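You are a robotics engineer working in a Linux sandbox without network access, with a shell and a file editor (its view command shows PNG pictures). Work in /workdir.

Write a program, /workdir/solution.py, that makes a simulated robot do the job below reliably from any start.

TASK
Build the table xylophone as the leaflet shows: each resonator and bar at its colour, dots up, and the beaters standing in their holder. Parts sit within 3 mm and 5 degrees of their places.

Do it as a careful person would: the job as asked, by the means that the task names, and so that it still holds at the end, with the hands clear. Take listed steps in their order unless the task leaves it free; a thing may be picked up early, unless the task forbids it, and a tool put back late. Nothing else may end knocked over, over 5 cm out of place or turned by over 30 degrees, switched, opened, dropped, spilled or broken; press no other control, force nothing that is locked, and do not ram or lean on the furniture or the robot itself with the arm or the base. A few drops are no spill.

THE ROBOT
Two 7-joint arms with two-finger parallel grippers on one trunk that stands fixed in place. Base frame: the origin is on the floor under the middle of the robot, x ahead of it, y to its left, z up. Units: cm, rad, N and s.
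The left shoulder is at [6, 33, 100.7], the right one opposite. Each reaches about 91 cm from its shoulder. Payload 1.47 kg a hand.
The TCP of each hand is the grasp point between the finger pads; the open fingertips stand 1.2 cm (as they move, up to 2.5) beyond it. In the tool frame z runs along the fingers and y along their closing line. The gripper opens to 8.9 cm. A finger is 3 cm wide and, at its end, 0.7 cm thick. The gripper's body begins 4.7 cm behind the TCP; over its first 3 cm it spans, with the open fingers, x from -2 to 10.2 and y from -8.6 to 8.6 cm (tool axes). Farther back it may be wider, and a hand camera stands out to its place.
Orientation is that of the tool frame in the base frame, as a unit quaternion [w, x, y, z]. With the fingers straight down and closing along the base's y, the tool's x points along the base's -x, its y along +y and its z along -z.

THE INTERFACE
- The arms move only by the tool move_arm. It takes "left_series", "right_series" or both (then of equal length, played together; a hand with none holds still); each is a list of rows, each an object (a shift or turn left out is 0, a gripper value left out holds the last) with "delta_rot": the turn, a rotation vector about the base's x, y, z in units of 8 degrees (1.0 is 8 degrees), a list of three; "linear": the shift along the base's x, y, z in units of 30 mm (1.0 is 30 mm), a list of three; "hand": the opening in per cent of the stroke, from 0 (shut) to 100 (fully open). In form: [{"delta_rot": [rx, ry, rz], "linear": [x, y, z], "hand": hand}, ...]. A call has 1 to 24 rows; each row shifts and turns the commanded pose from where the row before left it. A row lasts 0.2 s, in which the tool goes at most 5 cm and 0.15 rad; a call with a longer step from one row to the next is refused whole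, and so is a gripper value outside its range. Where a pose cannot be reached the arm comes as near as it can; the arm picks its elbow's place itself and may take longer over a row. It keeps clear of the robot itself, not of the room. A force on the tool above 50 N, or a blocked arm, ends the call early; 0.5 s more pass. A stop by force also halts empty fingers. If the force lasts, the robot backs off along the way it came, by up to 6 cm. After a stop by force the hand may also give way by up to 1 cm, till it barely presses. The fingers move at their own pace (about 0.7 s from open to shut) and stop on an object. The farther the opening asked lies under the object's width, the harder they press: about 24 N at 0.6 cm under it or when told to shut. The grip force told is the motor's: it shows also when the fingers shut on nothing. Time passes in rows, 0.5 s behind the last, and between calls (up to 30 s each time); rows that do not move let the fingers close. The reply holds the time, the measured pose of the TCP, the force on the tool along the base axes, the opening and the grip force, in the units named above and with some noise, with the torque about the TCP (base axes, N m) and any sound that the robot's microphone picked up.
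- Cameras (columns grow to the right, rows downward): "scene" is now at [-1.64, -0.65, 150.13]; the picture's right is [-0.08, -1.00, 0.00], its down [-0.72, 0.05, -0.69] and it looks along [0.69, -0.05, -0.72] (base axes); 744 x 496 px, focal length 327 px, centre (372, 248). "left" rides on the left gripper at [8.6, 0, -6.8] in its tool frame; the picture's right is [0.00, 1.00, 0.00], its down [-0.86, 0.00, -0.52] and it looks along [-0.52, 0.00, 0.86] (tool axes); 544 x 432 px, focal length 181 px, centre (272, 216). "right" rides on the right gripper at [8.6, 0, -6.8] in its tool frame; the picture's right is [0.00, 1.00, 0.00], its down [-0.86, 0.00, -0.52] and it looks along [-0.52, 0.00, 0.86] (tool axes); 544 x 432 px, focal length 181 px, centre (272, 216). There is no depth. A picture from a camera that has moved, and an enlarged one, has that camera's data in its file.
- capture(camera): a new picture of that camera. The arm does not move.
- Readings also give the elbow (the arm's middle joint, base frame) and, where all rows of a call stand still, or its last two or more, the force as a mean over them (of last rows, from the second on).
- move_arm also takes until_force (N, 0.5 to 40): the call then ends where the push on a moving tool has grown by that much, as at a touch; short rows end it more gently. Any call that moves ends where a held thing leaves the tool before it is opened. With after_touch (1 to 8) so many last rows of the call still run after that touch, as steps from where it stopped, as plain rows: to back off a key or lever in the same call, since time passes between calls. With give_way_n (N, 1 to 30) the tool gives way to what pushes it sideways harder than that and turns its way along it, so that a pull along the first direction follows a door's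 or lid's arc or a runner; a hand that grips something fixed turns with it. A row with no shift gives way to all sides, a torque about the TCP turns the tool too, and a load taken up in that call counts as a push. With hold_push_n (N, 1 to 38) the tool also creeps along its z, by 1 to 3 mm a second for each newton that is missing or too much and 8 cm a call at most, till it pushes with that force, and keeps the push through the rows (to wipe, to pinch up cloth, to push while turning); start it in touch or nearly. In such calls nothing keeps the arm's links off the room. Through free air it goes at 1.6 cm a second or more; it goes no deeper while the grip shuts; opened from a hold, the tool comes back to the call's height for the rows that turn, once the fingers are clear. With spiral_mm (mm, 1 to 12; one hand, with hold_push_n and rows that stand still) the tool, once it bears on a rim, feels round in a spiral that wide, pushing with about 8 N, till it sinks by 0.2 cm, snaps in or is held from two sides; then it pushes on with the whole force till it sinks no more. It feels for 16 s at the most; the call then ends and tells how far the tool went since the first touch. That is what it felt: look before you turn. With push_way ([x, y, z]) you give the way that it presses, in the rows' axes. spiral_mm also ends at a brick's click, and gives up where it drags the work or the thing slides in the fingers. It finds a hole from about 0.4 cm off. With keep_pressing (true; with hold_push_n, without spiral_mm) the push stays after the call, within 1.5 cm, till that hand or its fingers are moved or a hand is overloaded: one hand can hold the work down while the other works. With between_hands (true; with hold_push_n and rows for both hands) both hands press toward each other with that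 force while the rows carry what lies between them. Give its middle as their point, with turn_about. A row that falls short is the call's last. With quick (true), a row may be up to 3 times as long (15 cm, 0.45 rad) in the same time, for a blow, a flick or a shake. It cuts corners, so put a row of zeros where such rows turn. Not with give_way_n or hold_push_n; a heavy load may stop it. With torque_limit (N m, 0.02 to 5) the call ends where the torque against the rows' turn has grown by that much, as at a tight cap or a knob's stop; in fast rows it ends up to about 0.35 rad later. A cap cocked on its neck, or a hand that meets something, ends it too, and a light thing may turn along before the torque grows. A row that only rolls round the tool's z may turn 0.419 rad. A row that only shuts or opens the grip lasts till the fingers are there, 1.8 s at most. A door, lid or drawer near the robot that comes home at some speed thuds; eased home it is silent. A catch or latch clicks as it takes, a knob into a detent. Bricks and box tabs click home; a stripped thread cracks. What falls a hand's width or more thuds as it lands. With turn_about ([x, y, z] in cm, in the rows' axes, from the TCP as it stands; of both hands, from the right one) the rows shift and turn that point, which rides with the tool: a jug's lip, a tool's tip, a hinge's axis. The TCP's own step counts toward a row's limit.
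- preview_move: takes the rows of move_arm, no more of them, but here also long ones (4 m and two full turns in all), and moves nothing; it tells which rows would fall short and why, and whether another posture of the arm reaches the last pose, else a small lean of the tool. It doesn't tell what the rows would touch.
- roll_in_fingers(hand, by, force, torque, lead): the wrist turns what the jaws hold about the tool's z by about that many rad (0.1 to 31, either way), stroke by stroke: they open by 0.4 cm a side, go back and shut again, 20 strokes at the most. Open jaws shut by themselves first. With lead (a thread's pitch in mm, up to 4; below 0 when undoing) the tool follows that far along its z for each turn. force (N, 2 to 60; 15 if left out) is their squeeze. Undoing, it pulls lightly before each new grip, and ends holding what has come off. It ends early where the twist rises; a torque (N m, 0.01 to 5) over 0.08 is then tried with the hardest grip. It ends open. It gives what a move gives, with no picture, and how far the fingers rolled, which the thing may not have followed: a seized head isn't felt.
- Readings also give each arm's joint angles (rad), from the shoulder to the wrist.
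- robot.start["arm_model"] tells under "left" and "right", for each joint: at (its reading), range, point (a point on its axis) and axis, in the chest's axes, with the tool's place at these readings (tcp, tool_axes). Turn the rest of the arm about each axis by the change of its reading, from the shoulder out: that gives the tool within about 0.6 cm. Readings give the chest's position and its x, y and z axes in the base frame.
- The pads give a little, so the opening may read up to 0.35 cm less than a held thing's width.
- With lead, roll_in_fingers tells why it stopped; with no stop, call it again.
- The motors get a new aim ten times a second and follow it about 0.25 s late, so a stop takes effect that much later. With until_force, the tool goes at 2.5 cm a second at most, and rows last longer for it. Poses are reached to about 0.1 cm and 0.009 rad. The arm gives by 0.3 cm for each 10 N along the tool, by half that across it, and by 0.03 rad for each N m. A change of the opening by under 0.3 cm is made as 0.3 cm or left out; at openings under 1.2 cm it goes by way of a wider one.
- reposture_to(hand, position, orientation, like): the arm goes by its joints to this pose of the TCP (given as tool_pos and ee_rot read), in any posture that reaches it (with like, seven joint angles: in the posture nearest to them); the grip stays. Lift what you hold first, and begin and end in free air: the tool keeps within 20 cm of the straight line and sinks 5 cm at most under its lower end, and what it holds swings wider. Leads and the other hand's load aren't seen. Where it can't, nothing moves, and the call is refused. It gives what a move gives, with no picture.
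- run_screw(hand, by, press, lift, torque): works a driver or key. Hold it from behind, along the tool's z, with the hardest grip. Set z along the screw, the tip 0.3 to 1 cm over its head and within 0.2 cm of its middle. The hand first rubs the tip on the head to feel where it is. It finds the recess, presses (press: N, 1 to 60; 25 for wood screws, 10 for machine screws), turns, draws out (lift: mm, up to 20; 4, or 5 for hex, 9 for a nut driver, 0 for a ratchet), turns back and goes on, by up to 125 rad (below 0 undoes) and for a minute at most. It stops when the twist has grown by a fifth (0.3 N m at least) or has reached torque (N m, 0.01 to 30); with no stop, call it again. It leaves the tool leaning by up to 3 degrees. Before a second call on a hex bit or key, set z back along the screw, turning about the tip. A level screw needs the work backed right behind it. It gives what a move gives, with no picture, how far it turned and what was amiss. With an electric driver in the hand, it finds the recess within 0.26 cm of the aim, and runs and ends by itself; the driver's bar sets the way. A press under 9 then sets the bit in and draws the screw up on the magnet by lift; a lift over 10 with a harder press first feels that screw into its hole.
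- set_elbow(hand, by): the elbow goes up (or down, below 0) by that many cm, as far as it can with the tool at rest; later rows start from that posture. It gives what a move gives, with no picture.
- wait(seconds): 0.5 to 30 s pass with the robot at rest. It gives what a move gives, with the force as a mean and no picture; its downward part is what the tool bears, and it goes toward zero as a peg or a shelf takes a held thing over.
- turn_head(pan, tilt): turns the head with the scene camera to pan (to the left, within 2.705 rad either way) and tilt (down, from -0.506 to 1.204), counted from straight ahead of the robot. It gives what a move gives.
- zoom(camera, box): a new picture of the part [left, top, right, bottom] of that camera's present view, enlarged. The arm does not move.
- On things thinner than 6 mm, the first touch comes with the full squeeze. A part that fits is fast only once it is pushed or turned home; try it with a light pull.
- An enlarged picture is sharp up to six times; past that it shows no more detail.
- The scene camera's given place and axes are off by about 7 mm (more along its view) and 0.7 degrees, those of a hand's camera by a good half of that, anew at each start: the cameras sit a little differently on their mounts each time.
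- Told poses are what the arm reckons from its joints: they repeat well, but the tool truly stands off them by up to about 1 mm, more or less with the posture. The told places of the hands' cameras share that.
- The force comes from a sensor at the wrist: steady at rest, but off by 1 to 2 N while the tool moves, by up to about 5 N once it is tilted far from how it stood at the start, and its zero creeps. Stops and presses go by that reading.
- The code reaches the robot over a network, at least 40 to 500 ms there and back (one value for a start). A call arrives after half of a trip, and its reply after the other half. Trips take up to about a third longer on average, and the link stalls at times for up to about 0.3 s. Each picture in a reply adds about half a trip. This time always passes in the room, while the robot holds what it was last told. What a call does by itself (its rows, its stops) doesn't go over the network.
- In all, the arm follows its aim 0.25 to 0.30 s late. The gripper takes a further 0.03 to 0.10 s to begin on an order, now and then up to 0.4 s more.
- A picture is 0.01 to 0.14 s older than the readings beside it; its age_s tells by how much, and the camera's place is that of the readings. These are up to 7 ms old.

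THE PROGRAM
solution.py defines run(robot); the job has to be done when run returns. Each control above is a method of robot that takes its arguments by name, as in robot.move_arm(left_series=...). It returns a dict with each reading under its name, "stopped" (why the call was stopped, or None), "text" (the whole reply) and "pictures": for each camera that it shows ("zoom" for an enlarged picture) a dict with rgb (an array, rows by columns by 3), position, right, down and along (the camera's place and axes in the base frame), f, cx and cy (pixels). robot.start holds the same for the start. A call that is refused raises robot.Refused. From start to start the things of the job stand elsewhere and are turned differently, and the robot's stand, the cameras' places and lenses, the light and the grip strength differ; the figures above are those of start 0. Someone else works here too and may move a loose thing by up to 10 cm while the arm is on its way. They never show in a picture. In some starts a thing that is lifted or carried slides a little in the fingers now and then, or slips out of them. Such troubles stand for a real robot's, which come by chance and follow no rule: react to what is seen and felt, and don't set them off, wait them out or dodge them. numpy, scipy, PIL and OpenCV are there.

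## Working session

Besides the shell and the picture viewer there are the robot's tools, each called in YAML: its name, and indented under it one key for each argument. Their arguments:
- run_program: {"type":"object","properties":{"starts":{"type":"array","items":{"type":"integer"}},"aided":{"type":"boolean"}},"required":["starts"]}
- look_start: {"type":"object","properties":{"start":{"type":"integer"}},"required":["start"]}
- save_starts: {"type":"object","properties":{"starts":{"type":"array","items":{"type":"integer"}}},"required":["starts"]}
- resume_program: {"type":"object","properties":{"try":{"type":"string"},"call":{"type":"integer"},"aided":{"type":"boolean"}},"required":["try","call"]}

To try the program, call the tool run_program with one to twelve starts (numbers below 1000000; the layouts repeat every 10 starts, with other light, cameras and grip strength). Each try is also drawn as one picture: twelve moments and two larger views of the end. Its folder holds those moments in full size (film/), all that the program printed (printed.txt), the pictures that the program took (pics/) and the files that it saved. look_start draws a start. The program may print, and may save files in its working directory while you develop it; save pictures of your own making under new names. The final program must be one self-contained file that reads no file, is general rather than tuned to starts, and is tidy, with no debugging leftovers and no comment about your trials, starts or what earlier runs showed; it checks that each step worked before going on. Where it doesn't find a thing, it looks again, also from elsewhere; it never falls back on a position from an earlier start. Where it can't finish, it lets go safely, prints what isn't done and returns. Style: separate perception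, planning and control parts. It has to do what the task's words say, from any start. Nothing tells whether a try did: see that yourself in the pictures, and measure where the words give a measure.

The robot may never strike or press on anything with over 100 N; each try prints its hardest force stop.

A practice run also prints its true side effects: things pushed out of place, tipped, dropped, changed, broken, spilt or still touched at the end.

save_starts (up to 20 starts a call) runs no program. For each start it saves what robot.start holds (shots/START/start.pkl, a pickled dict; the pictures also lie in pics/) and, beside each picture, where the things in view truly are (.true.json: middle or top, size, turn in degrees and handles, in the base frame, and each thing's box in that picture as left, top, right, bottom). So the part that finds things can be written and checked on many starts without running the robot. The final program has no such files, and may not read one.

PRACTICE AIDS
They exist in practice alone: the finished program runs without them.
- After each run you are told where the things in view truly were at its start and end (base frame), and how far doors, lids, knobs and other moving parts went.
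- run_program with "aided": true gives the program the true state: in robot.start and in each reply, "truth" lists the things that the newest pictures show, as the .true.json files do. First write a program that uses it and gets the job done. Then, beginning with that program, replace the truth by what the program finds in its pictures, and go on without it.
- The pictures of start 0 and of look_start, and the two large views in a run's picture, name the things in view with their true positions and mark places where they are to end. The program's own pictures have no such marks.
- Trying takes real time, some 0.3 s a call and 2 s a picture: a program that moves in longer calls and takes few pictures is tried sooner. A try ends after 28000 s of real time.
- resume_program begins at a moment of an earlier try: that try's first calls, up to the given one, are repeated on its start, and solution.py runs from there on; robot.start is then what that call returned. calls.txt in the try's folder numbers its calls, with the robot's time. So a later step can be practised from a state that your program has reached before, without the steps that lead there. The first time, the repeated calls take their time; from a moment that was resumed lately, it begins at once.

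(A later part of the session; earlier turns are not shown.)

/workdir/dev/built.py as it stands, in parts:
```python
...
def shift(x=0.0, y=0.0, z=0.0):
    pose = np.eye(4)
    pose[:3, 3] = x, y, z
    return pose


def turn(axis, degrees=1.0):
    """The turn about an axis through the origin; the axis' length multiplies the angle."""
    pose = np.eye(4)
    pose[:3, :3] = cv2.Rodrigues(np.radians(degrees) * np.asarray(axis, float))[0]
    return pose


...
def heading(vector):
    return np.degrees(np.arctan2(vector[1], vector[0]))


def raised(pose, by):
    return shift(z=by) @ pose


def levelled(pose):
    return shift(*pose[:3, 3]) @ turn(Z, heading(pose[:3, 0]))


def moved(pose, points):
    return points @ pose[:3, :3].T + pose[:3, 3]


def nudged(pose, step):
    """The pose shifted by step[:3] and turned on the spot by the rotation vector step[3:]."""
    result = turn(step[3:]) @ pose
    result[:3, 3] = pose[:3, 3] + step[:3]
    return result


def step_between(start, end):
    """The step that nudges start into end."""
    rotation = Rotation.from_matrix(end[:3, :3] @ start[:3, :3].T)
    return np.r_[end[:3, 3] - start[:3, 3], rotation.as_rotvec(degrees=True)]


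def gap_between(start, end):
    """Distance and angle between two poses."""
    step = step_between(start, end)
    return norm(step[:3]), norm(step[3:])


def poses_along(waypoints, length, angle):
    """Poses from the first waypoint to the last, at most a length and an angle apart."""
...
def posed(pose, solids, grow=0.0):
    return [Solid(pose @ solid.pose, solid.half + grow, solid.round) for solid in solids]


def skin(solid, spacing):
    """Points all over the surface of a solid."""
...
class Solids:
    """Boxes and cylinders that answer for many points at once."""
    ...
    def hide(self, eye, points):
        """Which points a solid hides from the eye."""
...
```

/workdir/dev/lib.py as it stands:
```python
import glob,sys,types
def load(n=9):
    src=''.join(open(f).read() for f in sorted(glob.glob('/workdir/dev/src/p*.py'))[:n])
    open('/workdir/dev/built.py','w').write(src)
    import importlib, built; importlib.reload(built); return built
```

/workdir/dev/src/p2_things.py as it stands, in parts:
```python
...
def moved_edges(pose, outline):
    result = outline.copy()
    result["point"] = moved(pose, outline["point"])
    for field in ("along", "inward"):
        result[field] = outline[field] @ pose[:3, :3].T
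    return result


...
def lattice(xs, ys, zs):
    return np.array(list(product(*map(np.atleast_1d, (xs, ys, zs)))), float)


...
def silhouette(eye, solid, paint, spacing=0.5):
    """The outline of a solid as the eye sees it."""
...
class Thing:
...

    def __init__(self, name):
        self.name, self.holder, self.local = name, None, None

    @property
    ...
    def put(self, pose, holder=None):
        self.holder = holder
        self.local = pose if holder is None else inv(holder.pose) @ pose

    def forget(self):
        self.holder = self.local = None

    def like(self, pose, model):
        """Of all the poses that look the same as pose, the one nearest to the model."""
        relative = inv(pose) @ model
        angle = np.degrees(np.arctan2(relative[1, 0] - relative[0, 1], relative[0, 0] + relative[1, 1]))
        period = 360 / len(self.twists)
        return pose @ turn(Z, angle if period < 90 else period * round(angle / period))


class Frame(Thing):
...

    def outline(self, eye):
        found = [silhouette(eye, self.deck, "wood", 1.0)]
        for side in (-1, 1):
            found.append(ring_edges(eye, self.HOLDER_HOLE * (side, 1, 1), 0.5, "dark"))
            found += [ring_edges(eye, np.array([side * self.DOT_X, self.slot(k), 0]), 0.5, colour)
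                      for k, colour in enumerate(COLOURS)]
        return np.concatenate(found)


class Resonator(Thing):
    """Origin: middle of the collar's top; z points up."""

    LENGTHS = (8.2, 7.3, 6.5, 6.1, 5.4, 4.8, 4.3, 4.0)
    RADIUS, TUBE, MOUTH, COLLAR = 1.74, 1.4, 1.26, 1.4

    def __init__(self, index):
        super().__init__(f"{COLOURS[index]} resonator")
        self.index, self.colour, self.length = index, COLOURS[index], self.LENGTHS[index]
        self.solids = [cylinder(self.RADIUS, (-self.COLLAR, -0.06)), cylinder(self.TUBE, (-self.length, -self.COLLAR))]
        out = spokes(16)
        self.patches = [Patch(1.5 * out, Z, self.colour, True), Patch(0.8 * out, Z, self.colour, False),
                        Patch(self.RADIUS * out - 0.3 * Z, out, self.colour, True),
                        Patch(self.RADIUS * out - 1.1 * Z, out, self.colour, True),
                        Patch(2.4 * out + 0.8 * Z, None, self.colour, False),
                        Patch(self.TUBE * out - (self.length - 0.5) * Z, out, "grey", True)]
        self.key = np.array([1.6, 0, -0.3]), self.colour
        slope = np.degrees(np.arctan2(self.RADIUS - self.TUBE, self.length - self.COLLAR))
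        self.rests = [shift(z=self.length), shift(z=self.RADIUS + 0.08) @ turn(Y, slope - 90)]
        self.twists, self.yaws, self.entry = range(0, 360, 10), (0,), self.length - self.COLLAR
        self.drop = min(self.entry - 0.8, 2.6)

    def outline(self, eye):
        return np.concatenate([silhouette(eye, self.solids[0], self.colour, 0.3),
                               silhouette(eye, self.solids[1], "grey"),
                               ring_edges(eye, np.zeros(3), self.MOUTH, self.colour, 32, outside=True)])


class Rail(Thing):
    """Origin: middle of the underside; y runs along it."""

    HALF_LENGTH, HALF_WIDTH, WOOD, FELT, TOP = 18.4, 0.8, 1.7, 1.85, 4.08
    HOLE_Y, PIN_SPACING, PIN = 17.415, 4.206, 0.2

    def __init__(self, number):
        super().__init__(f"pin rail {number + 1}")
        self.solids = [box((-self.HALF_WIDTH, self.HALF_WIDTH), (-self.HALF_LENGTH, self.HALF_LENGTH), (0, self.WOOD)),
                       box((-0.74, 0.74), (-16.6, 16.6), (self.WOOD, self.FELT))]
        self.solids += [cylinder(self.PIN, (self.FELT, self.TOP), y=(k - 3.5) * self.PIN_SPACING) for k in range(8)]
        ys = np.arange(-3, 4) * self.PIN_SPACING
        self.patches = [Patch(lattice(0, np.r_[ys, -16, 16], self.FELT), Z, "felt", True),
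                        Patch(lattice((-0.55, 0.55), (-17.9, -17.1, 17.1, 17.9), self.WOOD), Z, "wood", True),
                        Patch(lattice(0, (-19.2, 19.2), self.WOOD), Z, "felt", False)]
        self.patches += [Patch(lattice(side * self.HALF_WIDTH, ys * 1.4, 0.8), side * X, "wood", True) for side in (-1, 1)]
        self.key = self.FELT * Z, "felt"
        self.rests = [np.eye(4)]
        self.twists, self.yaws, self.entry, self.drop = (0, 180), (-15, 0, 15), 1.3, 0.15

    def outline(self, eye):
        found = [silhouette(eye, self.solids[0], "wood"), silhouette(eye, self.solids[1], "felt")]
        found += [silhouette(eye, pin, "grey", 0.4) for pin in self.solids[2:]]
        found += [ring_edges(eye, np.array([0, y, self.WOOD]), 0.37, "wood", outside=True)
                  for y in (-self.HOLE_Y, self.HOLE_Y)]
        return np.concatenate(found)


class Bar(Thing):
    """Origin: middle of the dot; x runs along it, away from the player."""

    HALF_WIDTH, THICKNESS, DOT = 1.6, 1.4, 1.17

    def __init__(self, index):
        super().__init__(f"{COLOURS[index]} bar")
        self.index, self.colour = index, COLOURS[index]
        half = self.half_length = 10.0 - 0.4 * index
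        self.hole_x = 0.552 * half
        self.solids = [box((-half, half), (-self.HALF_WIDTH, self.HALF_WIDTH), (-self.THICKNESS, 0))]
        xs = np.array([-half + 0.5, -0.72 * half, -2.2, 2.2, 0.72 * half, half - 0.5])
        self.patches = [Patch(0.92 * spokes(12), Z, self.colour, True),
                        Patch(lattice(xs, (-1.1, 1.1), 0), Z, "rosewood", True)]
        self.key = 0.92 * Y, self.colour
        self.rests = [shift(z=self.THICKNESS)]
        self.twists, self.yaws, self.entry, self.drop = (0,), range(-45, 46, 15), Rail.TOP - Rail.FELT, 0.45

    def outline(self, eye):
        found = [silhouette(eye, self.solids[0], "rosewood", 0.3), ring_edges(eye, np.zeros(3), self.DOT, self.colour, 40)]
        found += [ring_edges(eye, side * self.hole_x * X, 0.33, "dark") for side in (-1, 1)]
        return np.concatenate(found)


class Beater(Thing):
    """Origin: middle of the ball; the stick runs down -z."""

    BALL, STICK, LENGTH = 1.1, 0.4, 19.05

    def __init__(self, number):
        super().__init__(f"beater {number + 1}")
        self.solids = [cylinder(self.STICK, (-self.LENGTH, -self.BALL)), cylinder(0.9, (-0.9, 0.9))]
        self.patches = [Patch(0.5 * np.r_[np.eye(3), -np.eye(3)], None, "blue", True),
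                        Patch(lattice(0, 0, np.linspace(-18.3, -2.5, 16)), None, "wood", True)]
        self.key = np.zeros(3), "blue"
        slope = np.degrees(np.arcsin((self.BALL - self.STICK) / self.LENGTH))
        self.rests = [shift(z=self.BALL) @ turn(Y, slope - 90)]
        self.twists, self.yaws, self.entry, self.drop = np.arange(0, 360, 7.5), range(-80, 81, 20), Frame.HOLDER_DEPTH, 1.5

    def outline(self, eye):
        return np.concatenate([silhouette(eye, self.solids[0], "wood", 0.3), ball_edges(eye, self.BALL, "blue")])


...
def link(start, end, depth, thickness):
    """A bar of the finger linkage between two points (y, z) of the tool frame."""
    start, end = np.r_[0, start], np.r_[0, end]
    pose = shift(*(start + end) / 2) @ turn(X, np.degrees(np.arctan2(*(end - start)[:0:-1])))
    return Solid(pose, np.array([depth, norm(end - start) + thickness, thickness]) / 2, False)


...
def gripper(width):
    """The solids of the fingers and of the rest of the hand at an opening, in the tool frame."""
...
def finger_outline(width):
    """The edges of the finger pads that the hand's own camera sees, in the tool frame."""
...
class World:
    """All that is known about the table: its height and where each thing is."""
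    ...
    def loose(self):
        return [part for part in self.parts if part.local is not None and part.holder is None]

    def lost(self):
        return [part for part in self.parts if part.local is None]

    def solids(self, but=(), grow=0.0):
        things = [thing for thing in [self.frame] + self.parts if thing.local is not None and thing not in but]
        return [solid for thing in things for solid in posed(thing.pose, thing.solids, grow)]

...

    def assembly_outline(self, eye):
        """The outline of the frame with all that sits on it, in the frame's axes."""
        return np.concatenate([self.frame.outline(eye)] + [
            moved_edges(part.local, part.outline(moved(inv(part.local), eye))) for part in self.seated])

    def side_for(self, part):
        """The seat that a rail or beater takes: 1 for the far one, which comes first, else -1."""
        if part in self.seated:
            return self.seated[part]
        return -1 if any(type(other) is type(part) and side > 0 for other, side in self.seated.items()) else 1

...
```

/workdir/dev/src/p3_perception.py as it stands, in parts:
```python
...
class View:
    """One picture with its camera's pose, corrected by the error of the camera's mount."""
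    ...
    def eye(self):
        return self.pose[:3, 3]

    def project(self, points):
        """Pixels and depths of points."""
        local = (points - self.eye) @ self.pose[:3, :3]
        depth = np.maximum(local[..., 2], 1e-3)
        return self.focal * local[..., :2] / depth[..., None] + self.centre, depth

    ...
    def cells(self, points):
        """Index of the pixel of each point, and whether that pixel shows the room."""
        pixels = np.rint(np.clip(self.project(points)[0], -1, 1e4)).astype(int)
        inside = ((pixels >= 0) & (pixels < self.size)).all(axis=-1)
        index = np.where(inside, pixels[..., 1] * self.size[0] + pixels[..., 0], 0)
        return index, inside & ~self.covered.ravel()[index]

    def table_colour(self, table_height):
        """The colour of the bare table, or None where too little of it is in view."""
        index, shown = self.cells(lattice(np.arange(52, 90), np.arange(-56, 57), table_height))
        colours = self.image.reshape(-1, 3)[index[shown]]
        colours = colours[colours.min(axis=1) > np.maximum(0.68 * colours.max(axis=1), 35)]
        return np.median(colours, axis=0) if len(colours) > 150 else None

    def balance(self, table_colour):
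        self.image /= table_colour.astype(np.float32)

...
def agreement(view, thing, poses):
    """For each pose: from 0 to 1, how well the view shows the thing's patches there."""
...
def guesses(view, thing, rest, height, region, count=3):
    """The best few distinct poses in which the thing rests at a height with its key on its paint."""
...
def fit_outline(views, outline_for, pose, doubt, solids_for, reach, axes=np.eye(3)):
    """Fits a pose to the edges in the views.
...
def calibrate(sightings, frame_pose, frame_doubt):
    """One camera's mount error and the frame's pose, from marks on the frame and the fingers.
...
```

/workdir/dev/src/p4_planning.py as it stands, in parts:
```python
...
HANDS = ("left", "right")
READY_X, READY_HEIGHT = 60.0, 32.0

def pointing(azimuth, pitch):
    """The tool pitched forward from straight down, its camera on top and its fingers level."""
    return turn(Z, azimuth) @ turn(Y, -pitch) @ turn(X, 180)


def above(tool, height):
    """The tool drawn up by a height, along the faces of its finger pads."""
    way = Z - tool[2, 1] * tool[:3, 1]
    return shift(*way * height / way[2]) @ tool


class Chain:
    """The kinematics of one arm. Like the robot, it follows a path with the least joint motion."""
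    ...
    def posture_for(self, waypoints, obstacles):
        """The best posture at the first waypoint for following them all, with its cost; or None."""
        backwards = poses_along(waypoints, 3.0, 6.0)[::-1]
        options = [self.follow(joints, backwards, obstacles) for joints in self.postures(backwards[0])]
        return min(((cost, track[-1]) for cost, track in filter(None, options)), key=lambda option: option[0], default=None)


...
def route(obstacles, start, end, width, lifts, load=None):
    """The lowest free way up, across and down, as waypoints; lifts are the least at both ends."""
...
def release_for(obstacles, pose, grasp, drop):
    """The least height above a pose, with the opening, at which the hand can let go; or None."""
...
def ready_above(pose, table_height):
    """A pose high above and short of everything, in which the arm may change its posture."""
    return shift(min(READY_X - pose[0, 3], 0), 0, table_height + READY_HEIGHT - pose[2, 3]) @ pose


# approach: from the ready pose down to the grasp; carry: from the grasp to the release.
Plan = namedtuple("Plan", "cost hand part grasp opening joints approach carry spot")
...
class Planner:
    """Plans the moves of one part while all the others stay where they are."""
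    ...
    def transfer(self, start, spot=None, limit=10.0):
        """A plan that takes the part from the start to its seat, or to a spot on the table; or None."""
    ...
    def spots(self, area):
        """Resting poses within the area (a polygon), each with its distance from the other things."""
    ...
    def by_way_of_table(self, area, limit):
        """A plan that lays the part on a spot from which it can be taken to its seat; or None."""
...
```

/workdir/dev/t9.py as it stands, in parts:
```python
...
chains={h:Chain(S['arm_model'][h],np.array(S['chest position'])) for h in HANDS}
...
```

```bash
cd /workdir/dev; python3 - <<'E'
s=open('src/p2_things.py').read()
a=s.index('    def assembly_outline'); b=s.index('    def side_for')
s=s[:a]+s[b:]
open('src/p2_things.py','w').write(s)
s=open('src/p3_perception.py').read()
s+='''

RESTING = (1.0, 1.0, 0.06, 0.15, 0.15, 5.0)


def track(world, thing, views, pose, doubt, reach, axes=np.eye(3)):
    """Fits a thing, with all that sits on it, while the other known things may hide it."""
    members = {thing: np.eye(4), **{part: part.local for part in world.parts if part.holder is thing}}
    others = world.solids(members, -0.04)
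    own = [solid for member, local in members.items() for solid in posed(local, member.solids, -0.04)]

    def outline_for(eye):
        return np.concatenate([moved_edges(local, member.outline(moved(inv(local), eye))) for member, local in members.items()])

    return fit_outline(views, outline_for, pose, doubt, lambda at, view: others + posed(at, own) + view.blockers, reach, axes)


def quality(view, thing, fit):
    return agreement(view, thing, fit.pose[None])[0] * fit.support * (fit.count > 15)


def around(pose, radius):
    return lambda spots: norm(spots[:, :2] - pose[:2, 3], axis=1) < radius


def within_reach(spots):
    return (spots[:, 0] > 45) & (spots[:, 0] < 105) & (np.abs(spots[:, 1]) < 66)


def search(world, thing, views, heights, region, doubt=RESTING):
    """The pose in which the views show the thing resting at one of the heights; or None."""
    twins = [solid for part in world.parts if part is not thing and part.local is not None and part.kind == thing.kind
             for solid in posed(part.pose, part.solids)]

    def free(spots):
        return region(spots) & (Solids(twins).distance(spots, 2) > 1 if twins and len(spots) else True)

    best, found = 0.45, None
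    for view, rest in product(views, thing.rests):
        options = [guess for height in heights for guess in guesses(view, thing, rest, height, free)]
        for _, pose in sorted(options, key=lambda guess: -guess[0])[:3]:
            fit = track(world, thing, [view], pose, doubt, 0.7)
            if quality(view, thing, fit) > best:
                best, found = quality(view, thing, fit), fit.pose
    return found


def find_frame(world, views, heights, region):
    return search(world, world.frame, views, heights, region, (2.0, 2.0, 2.0, 0.6, 0.6, 3.0))


def follow_frame(world, view):
    """The frame's pose as this view shows it, also if it has been moved; or None."""
    frame, doubt = world.frame, (0.5, 0.5, 0.15, 0.25, 0.25, 1.5)
    rest = levelled(frame.pose)
    rest[2, 3] = world.table_height + frame.HEIGHT
    best = track(world, frame, [view], rest, doubt, 0.5)
    if best.support < 0.5:
        options = [pose for _, pose in guesses(view, frame, frame.rests[0], world.table_height, around(rest, 18))]
        for bar in [bar for bar in world.bars if bar in world.seated][-3:]:
            height = rest[2, 3] + Rail.FELT
            for _, pose in guesses(view, bar, bar.rests[0], height, around(bar.pose, 14), 1):
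                options += [pose @ turn(Z, yaw) @ inv(bar.local) for yaw in (0, 180)]
        fits = [track(world, frame, [view], pose, (1, 1, 0.15, 0.25, 0.25, 4), 0.9) for pose in options]
        best = max([best] + fits, key=lambda fit: fit.support * (fit.count > 60))
    return best.pose if best.support > 0.4 and best.count > 60 else None


def follow_loose(world, part, view):
    """The pose of a loose part as this view shows it, also if it has been moved; or None."""
    fit = track(world, part, [view], part.pose, RESTING, 0.6)
    if quality(view, part, fit) > 0.45:
        return fit.pose
    return search(world, part, [view], [world.table_height], around(part.pose, 14))


def in_plain_view(world, part, view):
    """Whether the view would show most of the part, and from near enough."""
    points = moved(part.pose, part.outline(moved(inv(part.pose), view.eye))["point"])
    shown = view.cells(points)[1] & ~Solids(world.solids([part])).hide(view.eye, points)
    return shown.mean() > 0.6 and norm(points.mean(axis=0) - view.eye) < 32


def follow_held(world, part, view):
    """The pose of a part in the fingers, in which it may have slid; or None."""
    axes = part.holder.pose[:3, :3]
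    fit = track(world, part, [view], part.pose, part.held_doubt, 0.4, axes)
    if fit.support < 0.6:
        starts = [nudged(part.pose, np.r_[axes @ (x, 0, z), tilt * axes[:, 1]])
                  for x, z, tilt in product((-0.6, 0, 0.6), (0, 0.6), (-8, 0, 8))]
        fits = [track(world, part, [view], pose, np.multiply(part.held_doubt, (2, 1, 2, 1, 3, 1)), 0.6, axes) for pose in starts]
        fit = max([fit] + fits, key=lambda fit: fit.count * fit.support)
    return fit.pose if fit.support > 0.4 and fit.count > 15 else None


def seated_pose(world, part, view):
    """The part's pose if the view shows it in its seat, else None."""
    seat = world.seat(part)
    fit = track(world, part, [view], seat, part.seated_doubt, 0.4)
    distance, angle = gap_between(part.like(fit.pose, seat), seat)
    return fit.pose if fit.support > 0.5 and fit.count > 15 and distance < part.seated_gap and angle < 3.5 else None
'''
open('src/p3_perception.py','w').write(s)

s=open('src/p2_things.py').read()
s=s.replace('''    def __init__(self, name):
        self.name, self.holder, self.local = name, None, None
''','''    seated_doubt, seated_gap = (0.3, 0.3, 0.05, 0.2, 0.2, 2.0), 0.28

    def __init__(self, name, kind=None):
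        self.name, self.kind, self.holder, self.local = name, kind or name, None, None
''')
s=s.replace('super().__init__(f"pin rail {number + 1}")','super().__init__(f"pin rail {number + 1}", "pin rail")')
s=s.replace('super().__init__(f"beater {number + 1}")','super().__init__(f"beater {number + 1}", "beater")')
s=s.replace("    RADIUS, TUBE, MOUTH, COLLAR = 1.74, 1.4, 1.26, 1.4\n","    RADIUS, TUBE, MOUTH, COLLAR = 1.74, 1.4, 1.26, 1.4\n    held_doubt = (0.3, 0.1, 0.3, 0.3, 0.5, 0.3)\n")
s=s.replace("    HOLE_Y, PIN_SPACING, PIN = 17.415, 4.206, 0.2\n","    HOLE_Y, PIN_SPACING, PIN = 17.415, 4.206, 0.2\n    held_doubt = (0.3, 0.1, 0.3, 0.7, 2.0, 0.7)\n")
s=s.replace("    HALF_WIDTH, THICKNESS, DOT = 1.6, 1.4, 1.17\n","    HALF_WIDTH, THICKNESS, DOT = 1.6, 1.4, 1.17\n    held_doubt = (0.3, 0.1, 0.3, 0.5, 2.0, 0.5)\n")
s=s.replace("    BALL, STICK, LENGTH = 1.1, 0.4, 19.05\n","    BALL, STICK, LENGTH = 1.1, 0.4, 19.05\n    held_doubt = (0.2, 0.1, 0.2, 0.5, 1.0, 0.5)\n    seated_doubt, seated_gap = (0.5, 0.5, 0.5, 2.0, 2.0, 1.0), 1.0\n")
s=s.replace('''    def like(self, pose, model):''','''    def mating_points(self):
        """The points of a part that meet the frame first."""
        return np.zeros((1, 3))

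    def like(self, pose, model):''')
s=s.replace('''    def outline(self, eye):
        return np.concatenate([silhouette(eye, self.solids[0], self.colour, 0.3),''','''    def mating_points(self):
        return np.array([-self.length * Z])

    def outline(self, eye):
        return np.concatenate([silhouette(eye, self.solids[0], self.colour, 0.3),''')
s=s.replace('''    def outline(self, eye):
        found = [silhouette(eye, self.solids[0], "wood"), silhouette''','''    def mating_points(self):
        return lattice(0, (-self.HOLE_Y, self.HOLE_Y), 0)

    def outline(self, eye):
        found = [silhouette(eye, self.solids[0], "wood"), silhouette''')
s=s.replace('''    def outline(self, eye):
        found = [silhouette(eye, self.solids[0], "rosewood", 0.3)''','''    def mating_points(self):
        return lattice((-self.hole_x, self.hole_x), 0, -self.THICKNESS)

    def outline(self, eye):
        found = [silhouette(eye, self.solids[0], "rosewood", 0.3)''')
s=s.replace('''    def outline(self, eye):
        return np.concatenate([silhouette(eye, self.solids[0], "wood", 0.3), ball''','''    def mating_points(self):
        return np.array([-self.LENGTH * Z])

    def outline(self, eye):
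        return np.concatenate([silhouette(eye, self.solids[0], "wood", 0.3), ball''')
s=s.replace('''    def mating_points(self):
        """The points of a part that meet the frame first."""
        return np.zeros((1, 3))

''','')
open('src/p2_things.py','w').write(s)

s=open('src/p4_planning.py').read()
s=s.replace('''# approach: from the ready pose down''','''def way_out(world, pose, width):
    """Waypoints that take an empty hand from a pose to a ready pose."""
    obstacles, ready = world.obstacles(), ready_above(pose, world.table_height)
    routes = (route(obstacles, pose @ shift(z=-back), ready, width, (3.0, 0)) for back in (0, 4, 8))
    return next(filter(None, routes), [above(pose, 12), ready])


def viewpoints(frame_pose, side):
    """Two quite different poses from which a hand (side 1: the left) sees the whole frame."""
    x, y, z = frame_pose[:3, 3]
    return [shift(x - 9, y + 14 * side, z + 15) @ pointing(-35 * side, 40),
            shift(x - 8, y + 3 * side, z + 13) @ pointing(-20 * side, 45) @ turn(Z, -45 * side)]


# approach: from the ready pose down''')
s+='''

def plan_next(world, chains, parts, area):
    """A plan for one of the parts: an easy way before an awkward one, straight before roundabout."""
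    planners = [Planner(world, chains, part) for part in parts]
    for limit in (2.6, 10.0):
        for planner in planners:
            if plan := planner.transfer(planner.part.pose, limit=limit):
                return plan
        for planner in planners:
            if plan := planner.by_way_of_table(area, limit + 0.6):
                return plan
    return None
'''
open('src/p4_planning.py','w').write(s)
E
cat > src/p5_control.py <<'E'


# ======================================================================================
# Control
# ======================================================================================

STROKE, ROW_CM, ROW_DEGREES, MOST_ROWS = 8.9, 3.0, 8.0, 24
BRISK, CAREFUL, CREEPING = (3.5, 7.0), (1.5, 4.0), (0.2, 1.0)
PARK_JOINTS = (-0.13, -0.87, -0.6, 2.62, 0.05, 0.65, -0.73)


class Setback(Exception):
    """A step didn't work out, and has to be planned and tried anew."""


class Link:
    """Calls the robot and keeps its newest readings."""

    def __init__(self, robot):
        self.robot, self.readings = robot, dict(robot.start)

    def call(self, control, **arguments):
        try:
            reply = getattr(self.robot, control)(**arguments)
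        except self.robot.Refused as refusal:
            raise Setback(f"{control} was refused: {refusal}") from None
        self.readings.update(reply)
        return reply


class Arm:
    """Moves one hand. Rows count from the commanded pose, which is kept as aim."""

    def __init__(self, link, hand):
        self.link, self.hand, self.side = link, hand, 1 if hand == "left" else -1
        self.aim, self.parked = self.pose, False

    def _reading(self, name):
        return self.link.readings[f"{self.hand}_{name}"]

    @property
    def pose(self):
        pose = shift(*self._reading("tool_pos"))
        pose[:3, :3] = Rotation.from_quat(np.roll(self._reading("ee_rot"), -1)).as_matrix()
        return pose

    @property
    def width(self):
        return self._reading("width")

    @property
    def joints(self):
        return np.array(self._reading("joint angles"))

    def _play(self, rows, **options):
        self.parked = False
        return self.link.call("move_arm", **{f"{self.hand}_series": rows}, **options)["stopped"]

    def follow(self, waypoints, pace=BRISK, opening=None, **options):
        """Goes through the waypoints, resting at each; tells whether it got to the last."""
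        poses = [self.aim]
        for waypoint in waypoints:
            if gap_between(poses[-1], waypoint) > (1e-3, 1e-3):
                poses += poses_along([poses[-1], waypoint], *pace)[1:] + [waypoint]
        steps = [step_between(start, end) for start, end in zip(poses, poses[1:])] or [np.zeros(6)]
        rows = [{"linear": list(step[:3] / ROW_CM), "delta_rot": list(step[3:] / ROW_DEGREES)} for step in steps]
        if opening is not None:
            rows[0]["hand"] = min(100 * opening / STROKE, 100)
        for first in range(0, len(rows), MOST_ROWS):
            stopped = self._play(rows[first:first + MOST_ROWS], **options)
            self.aim = poses[min(first + MOST_ROWS, len(poses) - 1)]
            distance, angle = gap_between(self.pose, self.aim)
            if stopped or distance > 0.6 or angle > 2.5:
                self.aim = self.pose
                return False
        return True

    def go(self, waypoints, pace=BRISK, opening=None):
        if not self.follow(waypoints, pace, opening):
            raise Setback(f"the {self.hand} arm didn't get through: {self.link.readings['stopped'] or 'out of reach'}")

    def align(self, target, points, tolerance):
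        """Goes to the target so that the given points (tool frame) end within a tolerance sideways."""
        self.go([target], CAREFUL)
        for _ in range(5):
            errors = (moved(target, points) - moved(self.pose, points))[:, :2]
            if norm(errors, axis=1).max() < tolerance:
                return
            step = np.r_[errors.mean(axis=0), 0, 0, 0, 0]
            if norm(errors - step[:2], axis=1).max() > tolerance / 2:
                step[5] = step_between(self.pose, target)[5]
            self.go([nudged(self.aim, step)], CAREFUL)

    def lower(self, depth, force=5.0, pace=CREEPING):
        """Goes down by a depth or till it touches; gives the part of the depth that is left."""
        goal = above(self.pose, -depth)[2, 3]
        self.follow([above(self.aim, -depth)], pace, until_force=force)
        return self.pose[2, 3] - goal

    def grip(self, opening):
        self._play([{"hand": float(np.clip(100 * opening / STROKE, 0, 100))}])

    def reposture(self, pose, joints):
        orientation = np.roll(Rotation.from_matrix(pose[:3, :3]).as_quat(), 1)
        self.link.call("reposture_to", hand=self.hand, position=pose[:3, 3].tolist(),
                       orientation=orientation.tolist(), like=list(map(float, joints)))
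        self.aim, self.parked = self.pose, False
        if gap_between(self.pose, pose)[0] > 2:
            raise Setback(f"the {self.hand} arm didn't reach its new posture")

    def park(self):
        """From a ready pose to one beside the table, out of the scene camera's sight."""
        self.reposture(shift(38, 56 * self.side, 108) @ pointing(0, 45), PARK_JOINTS)
        self.parked = True


class Cameras:
    """Takes pictures and makes views of them, with what is known of each camera's faults."""

    def __init__(self, link, arms, world):
        self.link, self.arms, self.world = link, arms, world
        self.mounts, self.tints = dict.fromkeys(("scene", *HANDS), np.eye(4)), {}

    def _view(self, camera, picture):
        blockers = []
        if camera in self.arms:
            fingers, rest = gripper(round(self.arms[camera].width, 1))
            blockers = posed(self.arms[camera].pose, fingers + rest[:-1], 0.05)
        view = View(picture, self.mounts[camera], blockers)
        tint = view.table_colour(self.world.table_height or USUAL_TABLE_HEIGHT)
        if tint is not None:
            self.tints[camera] = tint
        view.balance(self.tints.get(camera, np.median(view.image, axis=(0, 1))))
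        return view

    def look(self, camera):
        return self._view(camera, self.link.call("capture", camera=camera)["pictures"][camera])

    def scene(self, points, magnify=3.0, pan=0.0, tilt=0.8):
        """Enlarged views of the scene camera, one about each point."""
        self.link.call("turn_head", pan=pan, tilt=tilt)
        whole, views = self.look("scene"), []
        size = whole.size / magnify
        for pixel in whole.project(np.array(points, float))[0]:
            corner = np.clip(pixel - size / 2, 0, whole.size - size)
            reply = self.link.call("zoom", camera="scene", box=np.r_[corner, corner + size].tolist())
            views.append(self._view("scene", reply["pictures"]["zoom"]))
        return views
E
sed -i 's/^READY_X, READY_HEIGHT = 60.0, 32.0/READY_X, READY_HEIGHT, USUAL_TABLE_HEIGHT = 60.0, 32.0, 75.0/' src/p4_planning.py
cat > src/p6_job.py <<'E'


# ======================================================================================
# The job
# ======================================================================================

TABLE_POINTS = [(68, y, USUAL_TABLE_HEIGHT + 2) for y in (0, 38, -38)]
HEAD_POSES = ((0.0, 0.8), (0.35, 0.65), (-0.35, 0.9))


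class Stuck(Exception):
    """The job can't be finished."""


class Builder:
    def __init__(self, robot):
        self.link, self.world = Link(robot), World()
        self.arms = {hand: Arm(self.link, hand) for hand in HANDS}
        self.cameras = Cameras(self.link, self.arms, self.world)
        chest = np.array(robot.start["chest position"])
        self.chains = {hand: Chain(robot.start["arm_model"][hand], chest) for hand in HANDS}
        self.area = None

    # ---- Getting about

    def withdraw(self, arm):
        pose = arm.pose
        if not arm.parked and self.world.table_height and gap_between(pose, ready_above(pose, self.world.table_height))[0] > 3:
            if not arm.follow(way_out(self.world, pose, arm.width)):
                arm.go([ready_above(arm.pose, self.world.table_height)], CAREFUL)

    def park(self, *hands):
        for arm in map(self.arms.get, hands):
            if not arm.parked:
                self.withdraw(arm)
                arm.park()

    def set_out(self, hand, pose, joints):
        """Clears the other hand away and takes this one to a ready pose, in the given posture."""
        self.park(*[other for other in HANDS if other != hand])
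        self.withdraw(self.arms[hand])
        self.arms[hand].reposture(pose, joints)
        return self.arms[hand]

    def visit(self, hand, poses):
        """Views of the open hand's camera from each of the poses."""
        waypoints = [ready_above(poses[0], self.world.table_height)] + poses
        posture = self.chains[hand].posture_for(waypoints, self.world.obstacles())
        if not posture:
            raise Setback(f"the {hand} arm can't get to its viewpoints")
        arm = self.set_out(hand, waypoints[0], posture[1])
        for pose in poses:
            arm.go([pose], opening=STROKE)
            yield self.cameras.look(hand)

    # ---- Finding things

    def calibrate_hand(self, hand):
        """Finds how the hand's camera sits on its mount, and gives the frame's pose as it sees it."""
        world, frame, arm, sightings = self.world, self.world.frame, self.arms[hand], []
        for view in self.visit(hand, viewpoints(frame.pose, arm.side)):
            pose = find_frame(world, [view], world.table_height + np.array([0, -1.5, 1.5]), around(frame.pose, 16))
            if pose is None:
                raise Setback(f"the {hand} camera doesn't see the frame")
            outline = finger_outline(arm.width)
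            fingers = fit_outline([view], lambda eye: outline, arm.pose, [0.5] * 6, lambda at, view: [], 1.0)
            sightings += [(track(world, frame, [view], pose, [1.0] * 6, 0.3).marks[0], None), (fingers.marks[0], arm.pose)]
        self.cameras.mounts[hand], pose = calibrate(sightings, levelled(pose), (2, 2, 2, 0.03, 0.03, 2))
        return pose

    def get_bearings(self):
        """Finds the frame and with it the table's height, and calibrates all cameras on it."""
        world, frame = self.world, self.world.frame
        self.park(*HANDS)
        for pan, tilt in HEAD_POSES:
            view, = self.cameras.scene(TABLE_POINTS[:1], 3.0, pan, tilt)
            pose = find_frame(world, [view], USUAL_TABLE_HEIGHT + np.arange(-9, 10, 2), within_reach)
            if pose is not None:
                break
        else:
            raise Stuck("the frame isn't to be seen")
        frame.put(levelled(pose))
        world.table_height = pose[2, 3] - frame.HEIGHT
        for hand in HANDS:
            pose = self.calibrate_hand(hand)
            frame.put(levelled(pose))
            world.table_height = pose[2, 3] - frame.HEIGHT
        self.park(*HANDS)
        view, = self.cameras.scene([pose[:3, 3]])
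        seen = find_frame(world, [view], world.table_height + np.array([0, -2, 2]), around(pose, 16))
        if seen is None:
            raise Setback("the scene camera doesn't see the frame")
        marks = track(world, frame, [view], seen, [1.0] * 6, 0.4).marks[0]
        self.cameras.mounts["scene"], _ = calibrate([(marks, None)], frame.pose, [1e-3] * 6)

    def put_down_as(self, part, pose):
        """Notes where a loose part lies. A bar's x is to point away, so that its letter reads right."""
        part.put(pose @ turn(Z, 180) if isinstance(part, Bar) and pose[0, 0] < 0 else pose)

    def survey(self):
        """Looks all over the table for the parts whose place isn't known."""
        world = self.world
        self.park(*HANDS)
        for pan, tilt in HEAD_POSES:
            if world.lost():
                views = self.cameras.scene(TABLE_POINTS, 3.0, pan, tilt)
                for part in world.lost():
                    pose = search(world, part, views, [world.table_height], within_reach)
                    if pose is not None:
                        self.put_down_as(part, pose)

    def watch(self, arm, part, neighbours):
        """Looks anew at a part that the hand is heading for; tells whether things are much as they were."""
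        world, view, calm = self.world, self.cameras.look(arm.hand), True
        others = [other for other in world.loose() if other is not part and in_plain_view(world, other, view)]
        for thing in [part] + others * neighbours:
            before, pose = thing.pose, follow_loose(world, thing, view)
            if pose is not None:
                self.put_down_as(thing, pose)
                distance, angle = gap_between(thing.like(thing.pose, before), before)
                calm &= distance < 1.0 and angle < 6
            elif thing is part:
                part.forget()
                return False
        return calm

    def sight_frame(self, view):
        pose = follow_frame(self.world, view)
        if pose is None:
            raise Setback("the frame isn't where it was")
        self.world.frame.put(pose)

    # ---- Moving a part

    def take(self, plan):
        part, grasp = plan.part, plan.grasp
        planned, in_hand = part.pose, inv(plan.carry[0]) @ part.pose
        arm = self.set_out(plan.hand, plan.approach[0], plan.joints)
        arm.go(plan.approach[1:-1] + [above(plan.carry[0], 9.0)], opening=plan.opening)
        for height in (9.0, 2.5):
            if not self.watch(arm, part, height > 5):
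                raise Setback("things aren't where they were")
            target = part.like(part.pose, planned) @ inv(in_hand)
            arm.align(above(target, 2.5), np.zeros((1, 3)), 0.3 if height > 5 else min((plan.opening - grasp.width) / 5, 0.15))
        if isinstance(part, Beater):
            arm.lower(arm.pose[2, 3] - target[2, 3] - 0.4)
            arm.lower(0.9, 3.0, (0.1, 1.0))
            arm.go([above(arm.aim, 0.15)], CAREFUL)
        else:
            arm.lower(arm.pose[2, 3] - target[2, 3], pace=(0.4, 1.0))
        if arm.pose[2, 3] > target[2, 3] + 0.45:
            raise Setback(f"the fingers met something beside the {part.name}")
        arm.grip(grasp.width - 1.0)
        if not -0.45 < arm.width - grasp.width < 0.3:
            arm.grip(plan.opening)
            raise Setback(f"the fingers didn't get the {part.name}")
        held = inv(arm.pose) @ part.like(part.pose, planned)
        centred = np.r_[0, (in_hand - held)[1, 3], 0, 0, 0, 0]
        part.put(arm.pose @ nudged(held, centred), arm)
        return arm

    def holds(self, arm, plan):
        return arm.width > plan.grasp.width - 0.5

    def sight_held(self, arm, plan, view):
        pose = follow_held(self.world, plan.part, view) if self.holds(arm, plan) else None
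        if pose is None:
            raise Setback(f"the {plan.part.name} isn't in the fingers as it was")
        plan.part.put(pose, arm)

    def tool_for(self, part, goal):
        """The tool's pose that brings the held part to the goal."""
        return part.like(goal, part.pose) @ inv(part.local)

    def insert(self, arm, plan):
        """Lowers the held part into its seat, as far as the hand has room to let go; gives the opening."""
        world, part = self.world, plan.part
        for _ in range(5):
            for _ in range(4):
                view = self.cameras.look(arm.hand)
                self.sight_held(arm, plan, view)
                self.sight_frame(view)
                seated = self.tool_for(part, world.seat(part))
                hover, points = raised(seated, part.entry + 0.45), moved(part.local, part.mating_points())
                far = gap_between(arm.pose, hover)[0] > 0.7
                arm.align(hover, points, 0.2 if far else 0.05)
                if not far:
                    break
            release = release_for(world.obstacles([part]), seated, plan.grasp, part.drop)
            height, opening, _ = release or (part.drop, plan.grasp.openings[-1], 0)
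            left = arm.lower(arm.pose[2, 3] - seated[2, 3] - height)
            self.sight_held(arm, plan, self.cameras.look(arm.hand))
            seat = part.like(world.seat(part), part.pose)
            errors = moved(part.pose, part.mating_points()) - moved(seat, part.mating_points())
            if max(left + height, errors[:, 2].max()) < max(height + 0.3, part.entry - 0.8):
                return opening
            arm.go([raised(arm.aim, hover[2, 3] - arm.pose[2, 3] + 0.3)], CAREFUL)
        raise Setback(f"the {part.name} doesn't go in")

    def fit(self, arm, plan):
        world, part = self.world, plan.part
        opening = self.insert(arm, plan)
        side = world.side_for(part)
        arm.grip(opening)
        part.put(part.like(world.seat(part), part.pose))
        arm.go([raised(arm.aim, 5.0)], CAREFUL)
        view = self.cameras.look(arm.hand)
        self.sight_frame(view)
        pose = seated_pose(world, part, view)
        if pose is None:
            raise Setback(f"the {part.name} isn't in its seat")
        part.put(pose, world.frame)
        world.seated[part] = side

    def lay(self, arm, plan):
        part = plan.part
        self.sight_held(arm, plan, self.cameras.look(arm.hand))
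        target = self.tool_for(part, plan.spot)
        arm.go([above(target, 0.8)], CAREFUL)
        arm.lower(1.1, 3.0, (0.12, 1.0))
        part.put(part.like(plan.spot, part.pose))
        arm.grip(plan.opening)
        arm.go([above(arm.aim, 4.0)], CAREFUL)

    def carry_out(self, plan):
        arm = self.take(plan)
        arm.go([above(arm.aim, 2.0)], CAREFUL)
        entry = plan.part.entry if plan.spot is None else 0
        arm.go(plan.carry[1:-1] + [above(plan.carry[-1], entry + 1.2)])
        if plan.spot is None:
            self.fit(arm, plan)
        else:
            self.lay(arm, plan)

    # ---- The steps of the leaflet

    def complete(self, step):
        world, setbacks = self.world, 0
        while todo := [part for part in step if part not in world.seated]:
            if any(part.local is None for part in todo):
                self.survey()
            known = [part for part in todo if part.local is not None]
            plan = plan_next(world, self.chains, known, self.area)
            if plan is None:
                raise Stuck(f"no way was found for the {todo[0].name}")
            try:
                self.carry_out(plan)
            except Setback as setback:
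                print(f"{plan.part.name}: {setback}")
                setbacks += 1
                if setbacks > 3 or plan.part.holder in self.arms.values():
                    raise Stuck(str(setback))

    def steps(self):
        world = self.world
        return [world.resonators[:4], world.resonators[4:], sorted(world.rails, key=lambda rail: rail.pose[0, 3]),
                world.bars[:4], world.bars[4:], sorted(world.beaters, key=lambda beater: beater.pose[1, 3])]

    def build(self):
        self.get_bearings()
        self.survey()
        corners = [moved(part.pose, skin(part.solids[0], 9))[:, :2] for part in self.world.loose()]
        self.area = cv2.convexHull(np.concatenate(corners).astype(np.float32))
        for step in self.steps():
            self.complete(step)
        self.park(*HANDS)


def run(robot):
    builder = Builder(robot)
    try:
        builder.build()
    except (Stuck, Setback) as reason:
        print("Stopped:", reason)
    missing = [part.name for part in builder.world.parts if part not in builder.world.seated]
    print("Not in place: " + ", ".join(missing) if missing else "The xylophone is built.")
E
cat > wrap.py <<'E'


# ---------------- development wrapper ----------------
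import builtins, pickle, time, traceback, os, sys
np.set_printoptions(precision=2, suppress=True, linewidth=200)
_LOG = open("out.txt", "w"); _S = dict(calls=0, b=None, looks=[], t0=time.process_time())
def log(*a): builtins.print(*a, file=_LOG, flush=True)
def print(*a): builtins.print(*a); log("##", _S['calls'], *a)
def desc(T): return f"{T[:3,3]} az{heading(T[:3,2]):.1f} p{np.degrees(np.arccos(-T[2,2])):.1f} r{np.degrees(np.arcsin(T[2,1])):.1f}"
def snapshot():
    b = _S['b']; w = b.world
    nm = lambda h: None if h is None else 'frame' if h is w.frame else h.hand
    return dict(h=w.table_height, things=[(t.local, nm(t.holder)) for t in [w.frame] + w.parts], seated={w.parts.index(p): s for p, s in w.seated.items()},
                mounts=dict(b.cameras.mounts), tints=dict(b.cameras.tints), area=b.area, parked={h: a.parked for h, a in b.arms.items()},
                read={k: v for k, v in b.link.readings.items() if k not in ('pictures', 'text', 'truth')}, call=_S['calls'])
_call = Link.call
def call(self, control, **k):
    _S['calls'] += 1
    r = _call(self, control, **k)
    if control not in ('capture', 'zoom', 'turn_head'):
        h = k.get('hand') or ('left' if 'left_series' in k else 'right'); a = _S['b'].arms[h]
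        log(f"{_S['calls']:4d} t{r['time_s']:.0f} {control[:4]} {h[0]} n{len(k.get(h+'_series',[]))} {desc(a.pose)} w{a.width} F{r[h+'_contact_force']}", 'G' if 'until_force' in k else '', (r['stopped'] or '')[:150], ' '.join(l for l in r['text'].split('\n') if 'sound' in l.lower())[:150])
    return r
Link.call = call
_view = Cameras._view
def view_(self, camera, picture):
    v = _view(self, camera, picture); s = snapshot(); s['cam'] = camera; s['pic'] = {k: x for k, x in picture.items() if k != 'rgb'}; _S['looks'].append(s)
    log(f"{_S['calls']:4d} look {camera}"); return v
Cameras._view = view_
_track = track
def track(world, thing, views, pose, doubt, reach, axes=np.eye(3)):
    f = _track(world, thing, views, pose, doubt, reach, axes); fn = sys._getframe(1).f_code.co_name
    if fn in ('follow_frame', 'follow_held', 'seated_pose') or fn == 'follow_loose' and (thing is _S.get('part') or f.support < 0.6):
        log(f"       {fn} {thing.name} {step_between(pose, thing.like(f.pose, pose) if thing is not world.frame else f.pose)} s{f.support:.2f} n{f.count}")
    return f
_co = Builder.carry_out
def co(self, plan):
    _S['part'] = plan.part
    log(f"== {_S['calls']} cpu{time.process_time()-_S['t0']:.0f} {plan.part.name} {plan.hand} c{plan.cost:.1f}/{plan.grasp.cost:.1f} {'STAGE' if plan.spot is not None else ''} pick {desc(plan.carry[0])} o{plan.opening} place {desc(plan.carry[-1])}")
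    _S.setdefault('states', {})[_S['calls']] = snapshot()
    return _co(self, plan)
Builder.carry_out = co
_init = Builder.__init__
def init(self, robot):
    if RESUME: robot.start.setdefault('arm_model', RESUME['model']); [robot.start.setdefault(k, v) for k, v in RESUME['read'].items()]
    _init(self, robot); _S['b'] = self
    if RESUME:
        s = RESUME; w = self.world; _S['calls'] = s['call']
        def bearings():
            w.table_height = s['h']
            for t, (l, h) in zip([w.frame] + w.parts, s['things']): t.local = l; t.holder = None if h is None else w.frame if h == 'frame' else self.arms[h]
            w.seated.update({w.parts[i]: x for i, x in s['seated'].items()}); self.cameras.mounts = s['mounts']; self.cameras.tints = s['tints']; self.area = s['area']
            for h, a in self.arms.items(): a.parked = s['parked'][h]
        self.get_ready = bearings
Builder.__init__ = init
_run = run
def run(robot):
    try: _run(robot)
    except Exception: print(traceback.format_exc())
    log('cpu', round(time.process_time() - _S['t0']), 'calls', _S['calls'])
    pickle.dump(dict(looks=_S['looks'], states=_S.get('states'), end=snapshot(), model=robot.start['arm_model']), open('log.pkl', 'wb'))
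E
cat > mk.py <<'E'
"""mk.py [final | RUN CALL]"""
import glob,sys,pickle,base64
src=''.join(open(f).read() for f in sorted(glob.glob('/workdir/dev/src/p*.py')))
if sys.argv[1:]!=['final']:
    res='RESUME=None\n'
    if sys.argv[1:]:
        L=pickle.load(open(glob.glob(f'/workdir/runs/{sys.argv[1]}*')[0]+'/log.pkl','rb')); s=L['states'][int(sys.argv[2])]; s['model']=L['model']
        res=f"import base64,pickle\nRESUME=pickle.loads(base64.b64decode({base64.b64encode(pickle.dumps(s))!r}))\n"
    src+='\n'+res+open('/workdir/dev/wrap.py').read()
open('/workdir/solution.py','w').write(src); compile(src,'s','exec')
E
python3 - <<'E'
s=open('/workdir/dev/src/p6_job.py').read()
s=s.replace('''    def build(self):
        self.get_bearings()
        self.survey()
        corners = [moved(part.pose, skin(part.solids[0], 9))[:, :2] for part in self.world.loose()]
        self.area = cv2.convexHull(np.concatenate(corners).astype(np.float32))
''','''    def get_ready(self):
        self.get_bearings()
        self.survey()
        corners = [moved(part.pose, skin(part.solids[0], 9))[:, :2] for part in self.world.loose()]
        self.area = cv2.convexHull(np.concatenate(corners).astype(np.float32))

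    def build(self):
        self.get_ready()
''')
open('/workdir/dev/src/p6_job.py','w').write(s)
E
python3 mk.py; cat > t13.py <<'E'
from t9 import *
for s in (10,14,15,19):
  w=world(s)
  for h,sd in (('left',1),('right',-1)):
    p=viewpoints(w.frame.pose,sd); print(s,h,chains[h].posture_for([ready_above(p[0],74)]+p,w.obstacles()))
E
OMP_NUM_THREADS=1 python3 t13.py
```

```text
10 left (np.float64(0.496638665134207), array([-1.38,  0.69,  1.82,  2.14, -0.84,  0.59,  0.21]))
10 right (np.float64(0.48471170983071754), array([-1.25,  0.62,  1.76,  2.1 , -0.84,  0.57,  0.3 ]))
14 left (np.float64(0.49453403131490614), array([-1.38,  0.69,  1.81,  2.14, -0.84,  0.59,  0.22]))
14 right (np.float64(0.4837825895757291), array([-1.26,  0.62,  1.76,  2.1 , -0.85,  0.57,  0.3 ]))
15 left (np.float64(0.5127035609711321), array([-1.36,  0.66,  1.8 ,  2.13, -0.83,  0.58,  0.23]))
15 right (np.float64(0.5046907529679872), array([-1.3 ,  0.62,  1.78,  2.11, -0.83,  0.56,  0.27]))
19 left (np.float64(0.496749126112903), array([-1.39,  0.69,  1.82,  2.14, -0.84,  0.59,  0.21]))
19 right (np.float64(0.4844661991940753), array([-1.25,  0.62,  1.76,  2.1 , -0.84,  0.57,  0.3 ]))
```

run_program:
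  starts: [0]

```text
start 0: the program ran to its end; ended at 379 s after 232 calls; force stops 0; side effects: xylo tube pink is still touched; picture: runs/011_start0/film.png
truly, at the start (base frame, cm): xylophone frame middle [81.9, 0.4, 79.4], turned -91.0 degrees; pin rail middle [53.0, -5.2, 76.0], turned -92.0 degrees; pin rail middle [60.4, 3.5, 76.0], turned -87.0 degrees; red resonator middle [58.8, -32.7, 78.1], turned 87.0 degrees; red dot bar middle [77.4, 26.3, 74.7], turned -92.0 degrees; orange resonator middle [55.8, 32.3, 77.6], turned 85.0 degrees; orange dot bar middle [73.3, -38.4, 74.7], turned -93.0 degrees; yellow resonator middle [56.7, -43.7, 77.2], turned 75.0 degrees; yellow dot bar middle [73.2, 39.3, 74.7], turned -90.0 degrees; green resonator middle [69.9, 52.3, 77.1], turned 105.0 degrees; green dot bar middle [73.6, -25.8, 74.7], turned -95.0 degrees; teal resonator middle [60.0, -24.1, 76.7], turned 120.0 degrees; teal dot bar middle [76.2, -46.1, 74.7], turned -104.0 degrees; blue resonator middle [60.6, 40.2, 76.4], turned 91.0 degrees; blue dot bar middle [72.4, 34.0, 74.7], turned -94.0 degrees; purple resonator middle [53.6, -32.7, 76.2], turned 93.0 degrees
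truly, at the end (base frame, cm): xylophone frame middle [81.9, 0.4, 79.4], turned -91.0 degrees; pin rail middle [53.0, -5.2, 76.0], turned -92.0 degrees; pin rail middle [60.4, 3.5, 76.0], turned -87.0 degrees; red resonator middle [82.3, 17.0, 80.7], turned 107.0 degrees; red dot bar middle [77.4, 26.3, 74.7], turned -92.0 degrees; orange resonator middle [82.2, 12.7, 81.2], turned 72.0 degrees; orange dot bar middle [73.3, -38.4, 74.7], turned -93.0 degrees; yellow resonator middle [82.0, 8.6, 81.6], turned 117.0 degrees; yellow dot bar middle [73.2, 39.3, 74.7], turned -90.0 degrees; green resonator middle [82.0, 4.3, 81.7], turned 83.0 degrees; green dot bar middle [73.6, -25.8, 74.7], turned -95.0 degrees; teal resonator middle [81.9, 0.2, 82.1], turned 123.0 degrees; teal dot bar middle [76.2, -46.1, 74.7], turned -104.0 degrees; blue resonator middle [81.9, -4.1, 82.4], turned 70.0 degrees; blue dot bar middle [72.4, 34.0, 74.7], turned -94.0 degrees; purple resonator middle [81.8, -8.2, 82.6], turned 125.0 degrees
pink resonator: the pink resonator doesn't go in
Stopped: the pink resonator doesn't go in
Not in place: pink resonator, pin rail 1, pin rail 2, red bar, orange bar, yellow bar, green bar, teal bar, blue bar, purple bar, pink bar, beater 1, beater 2
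```

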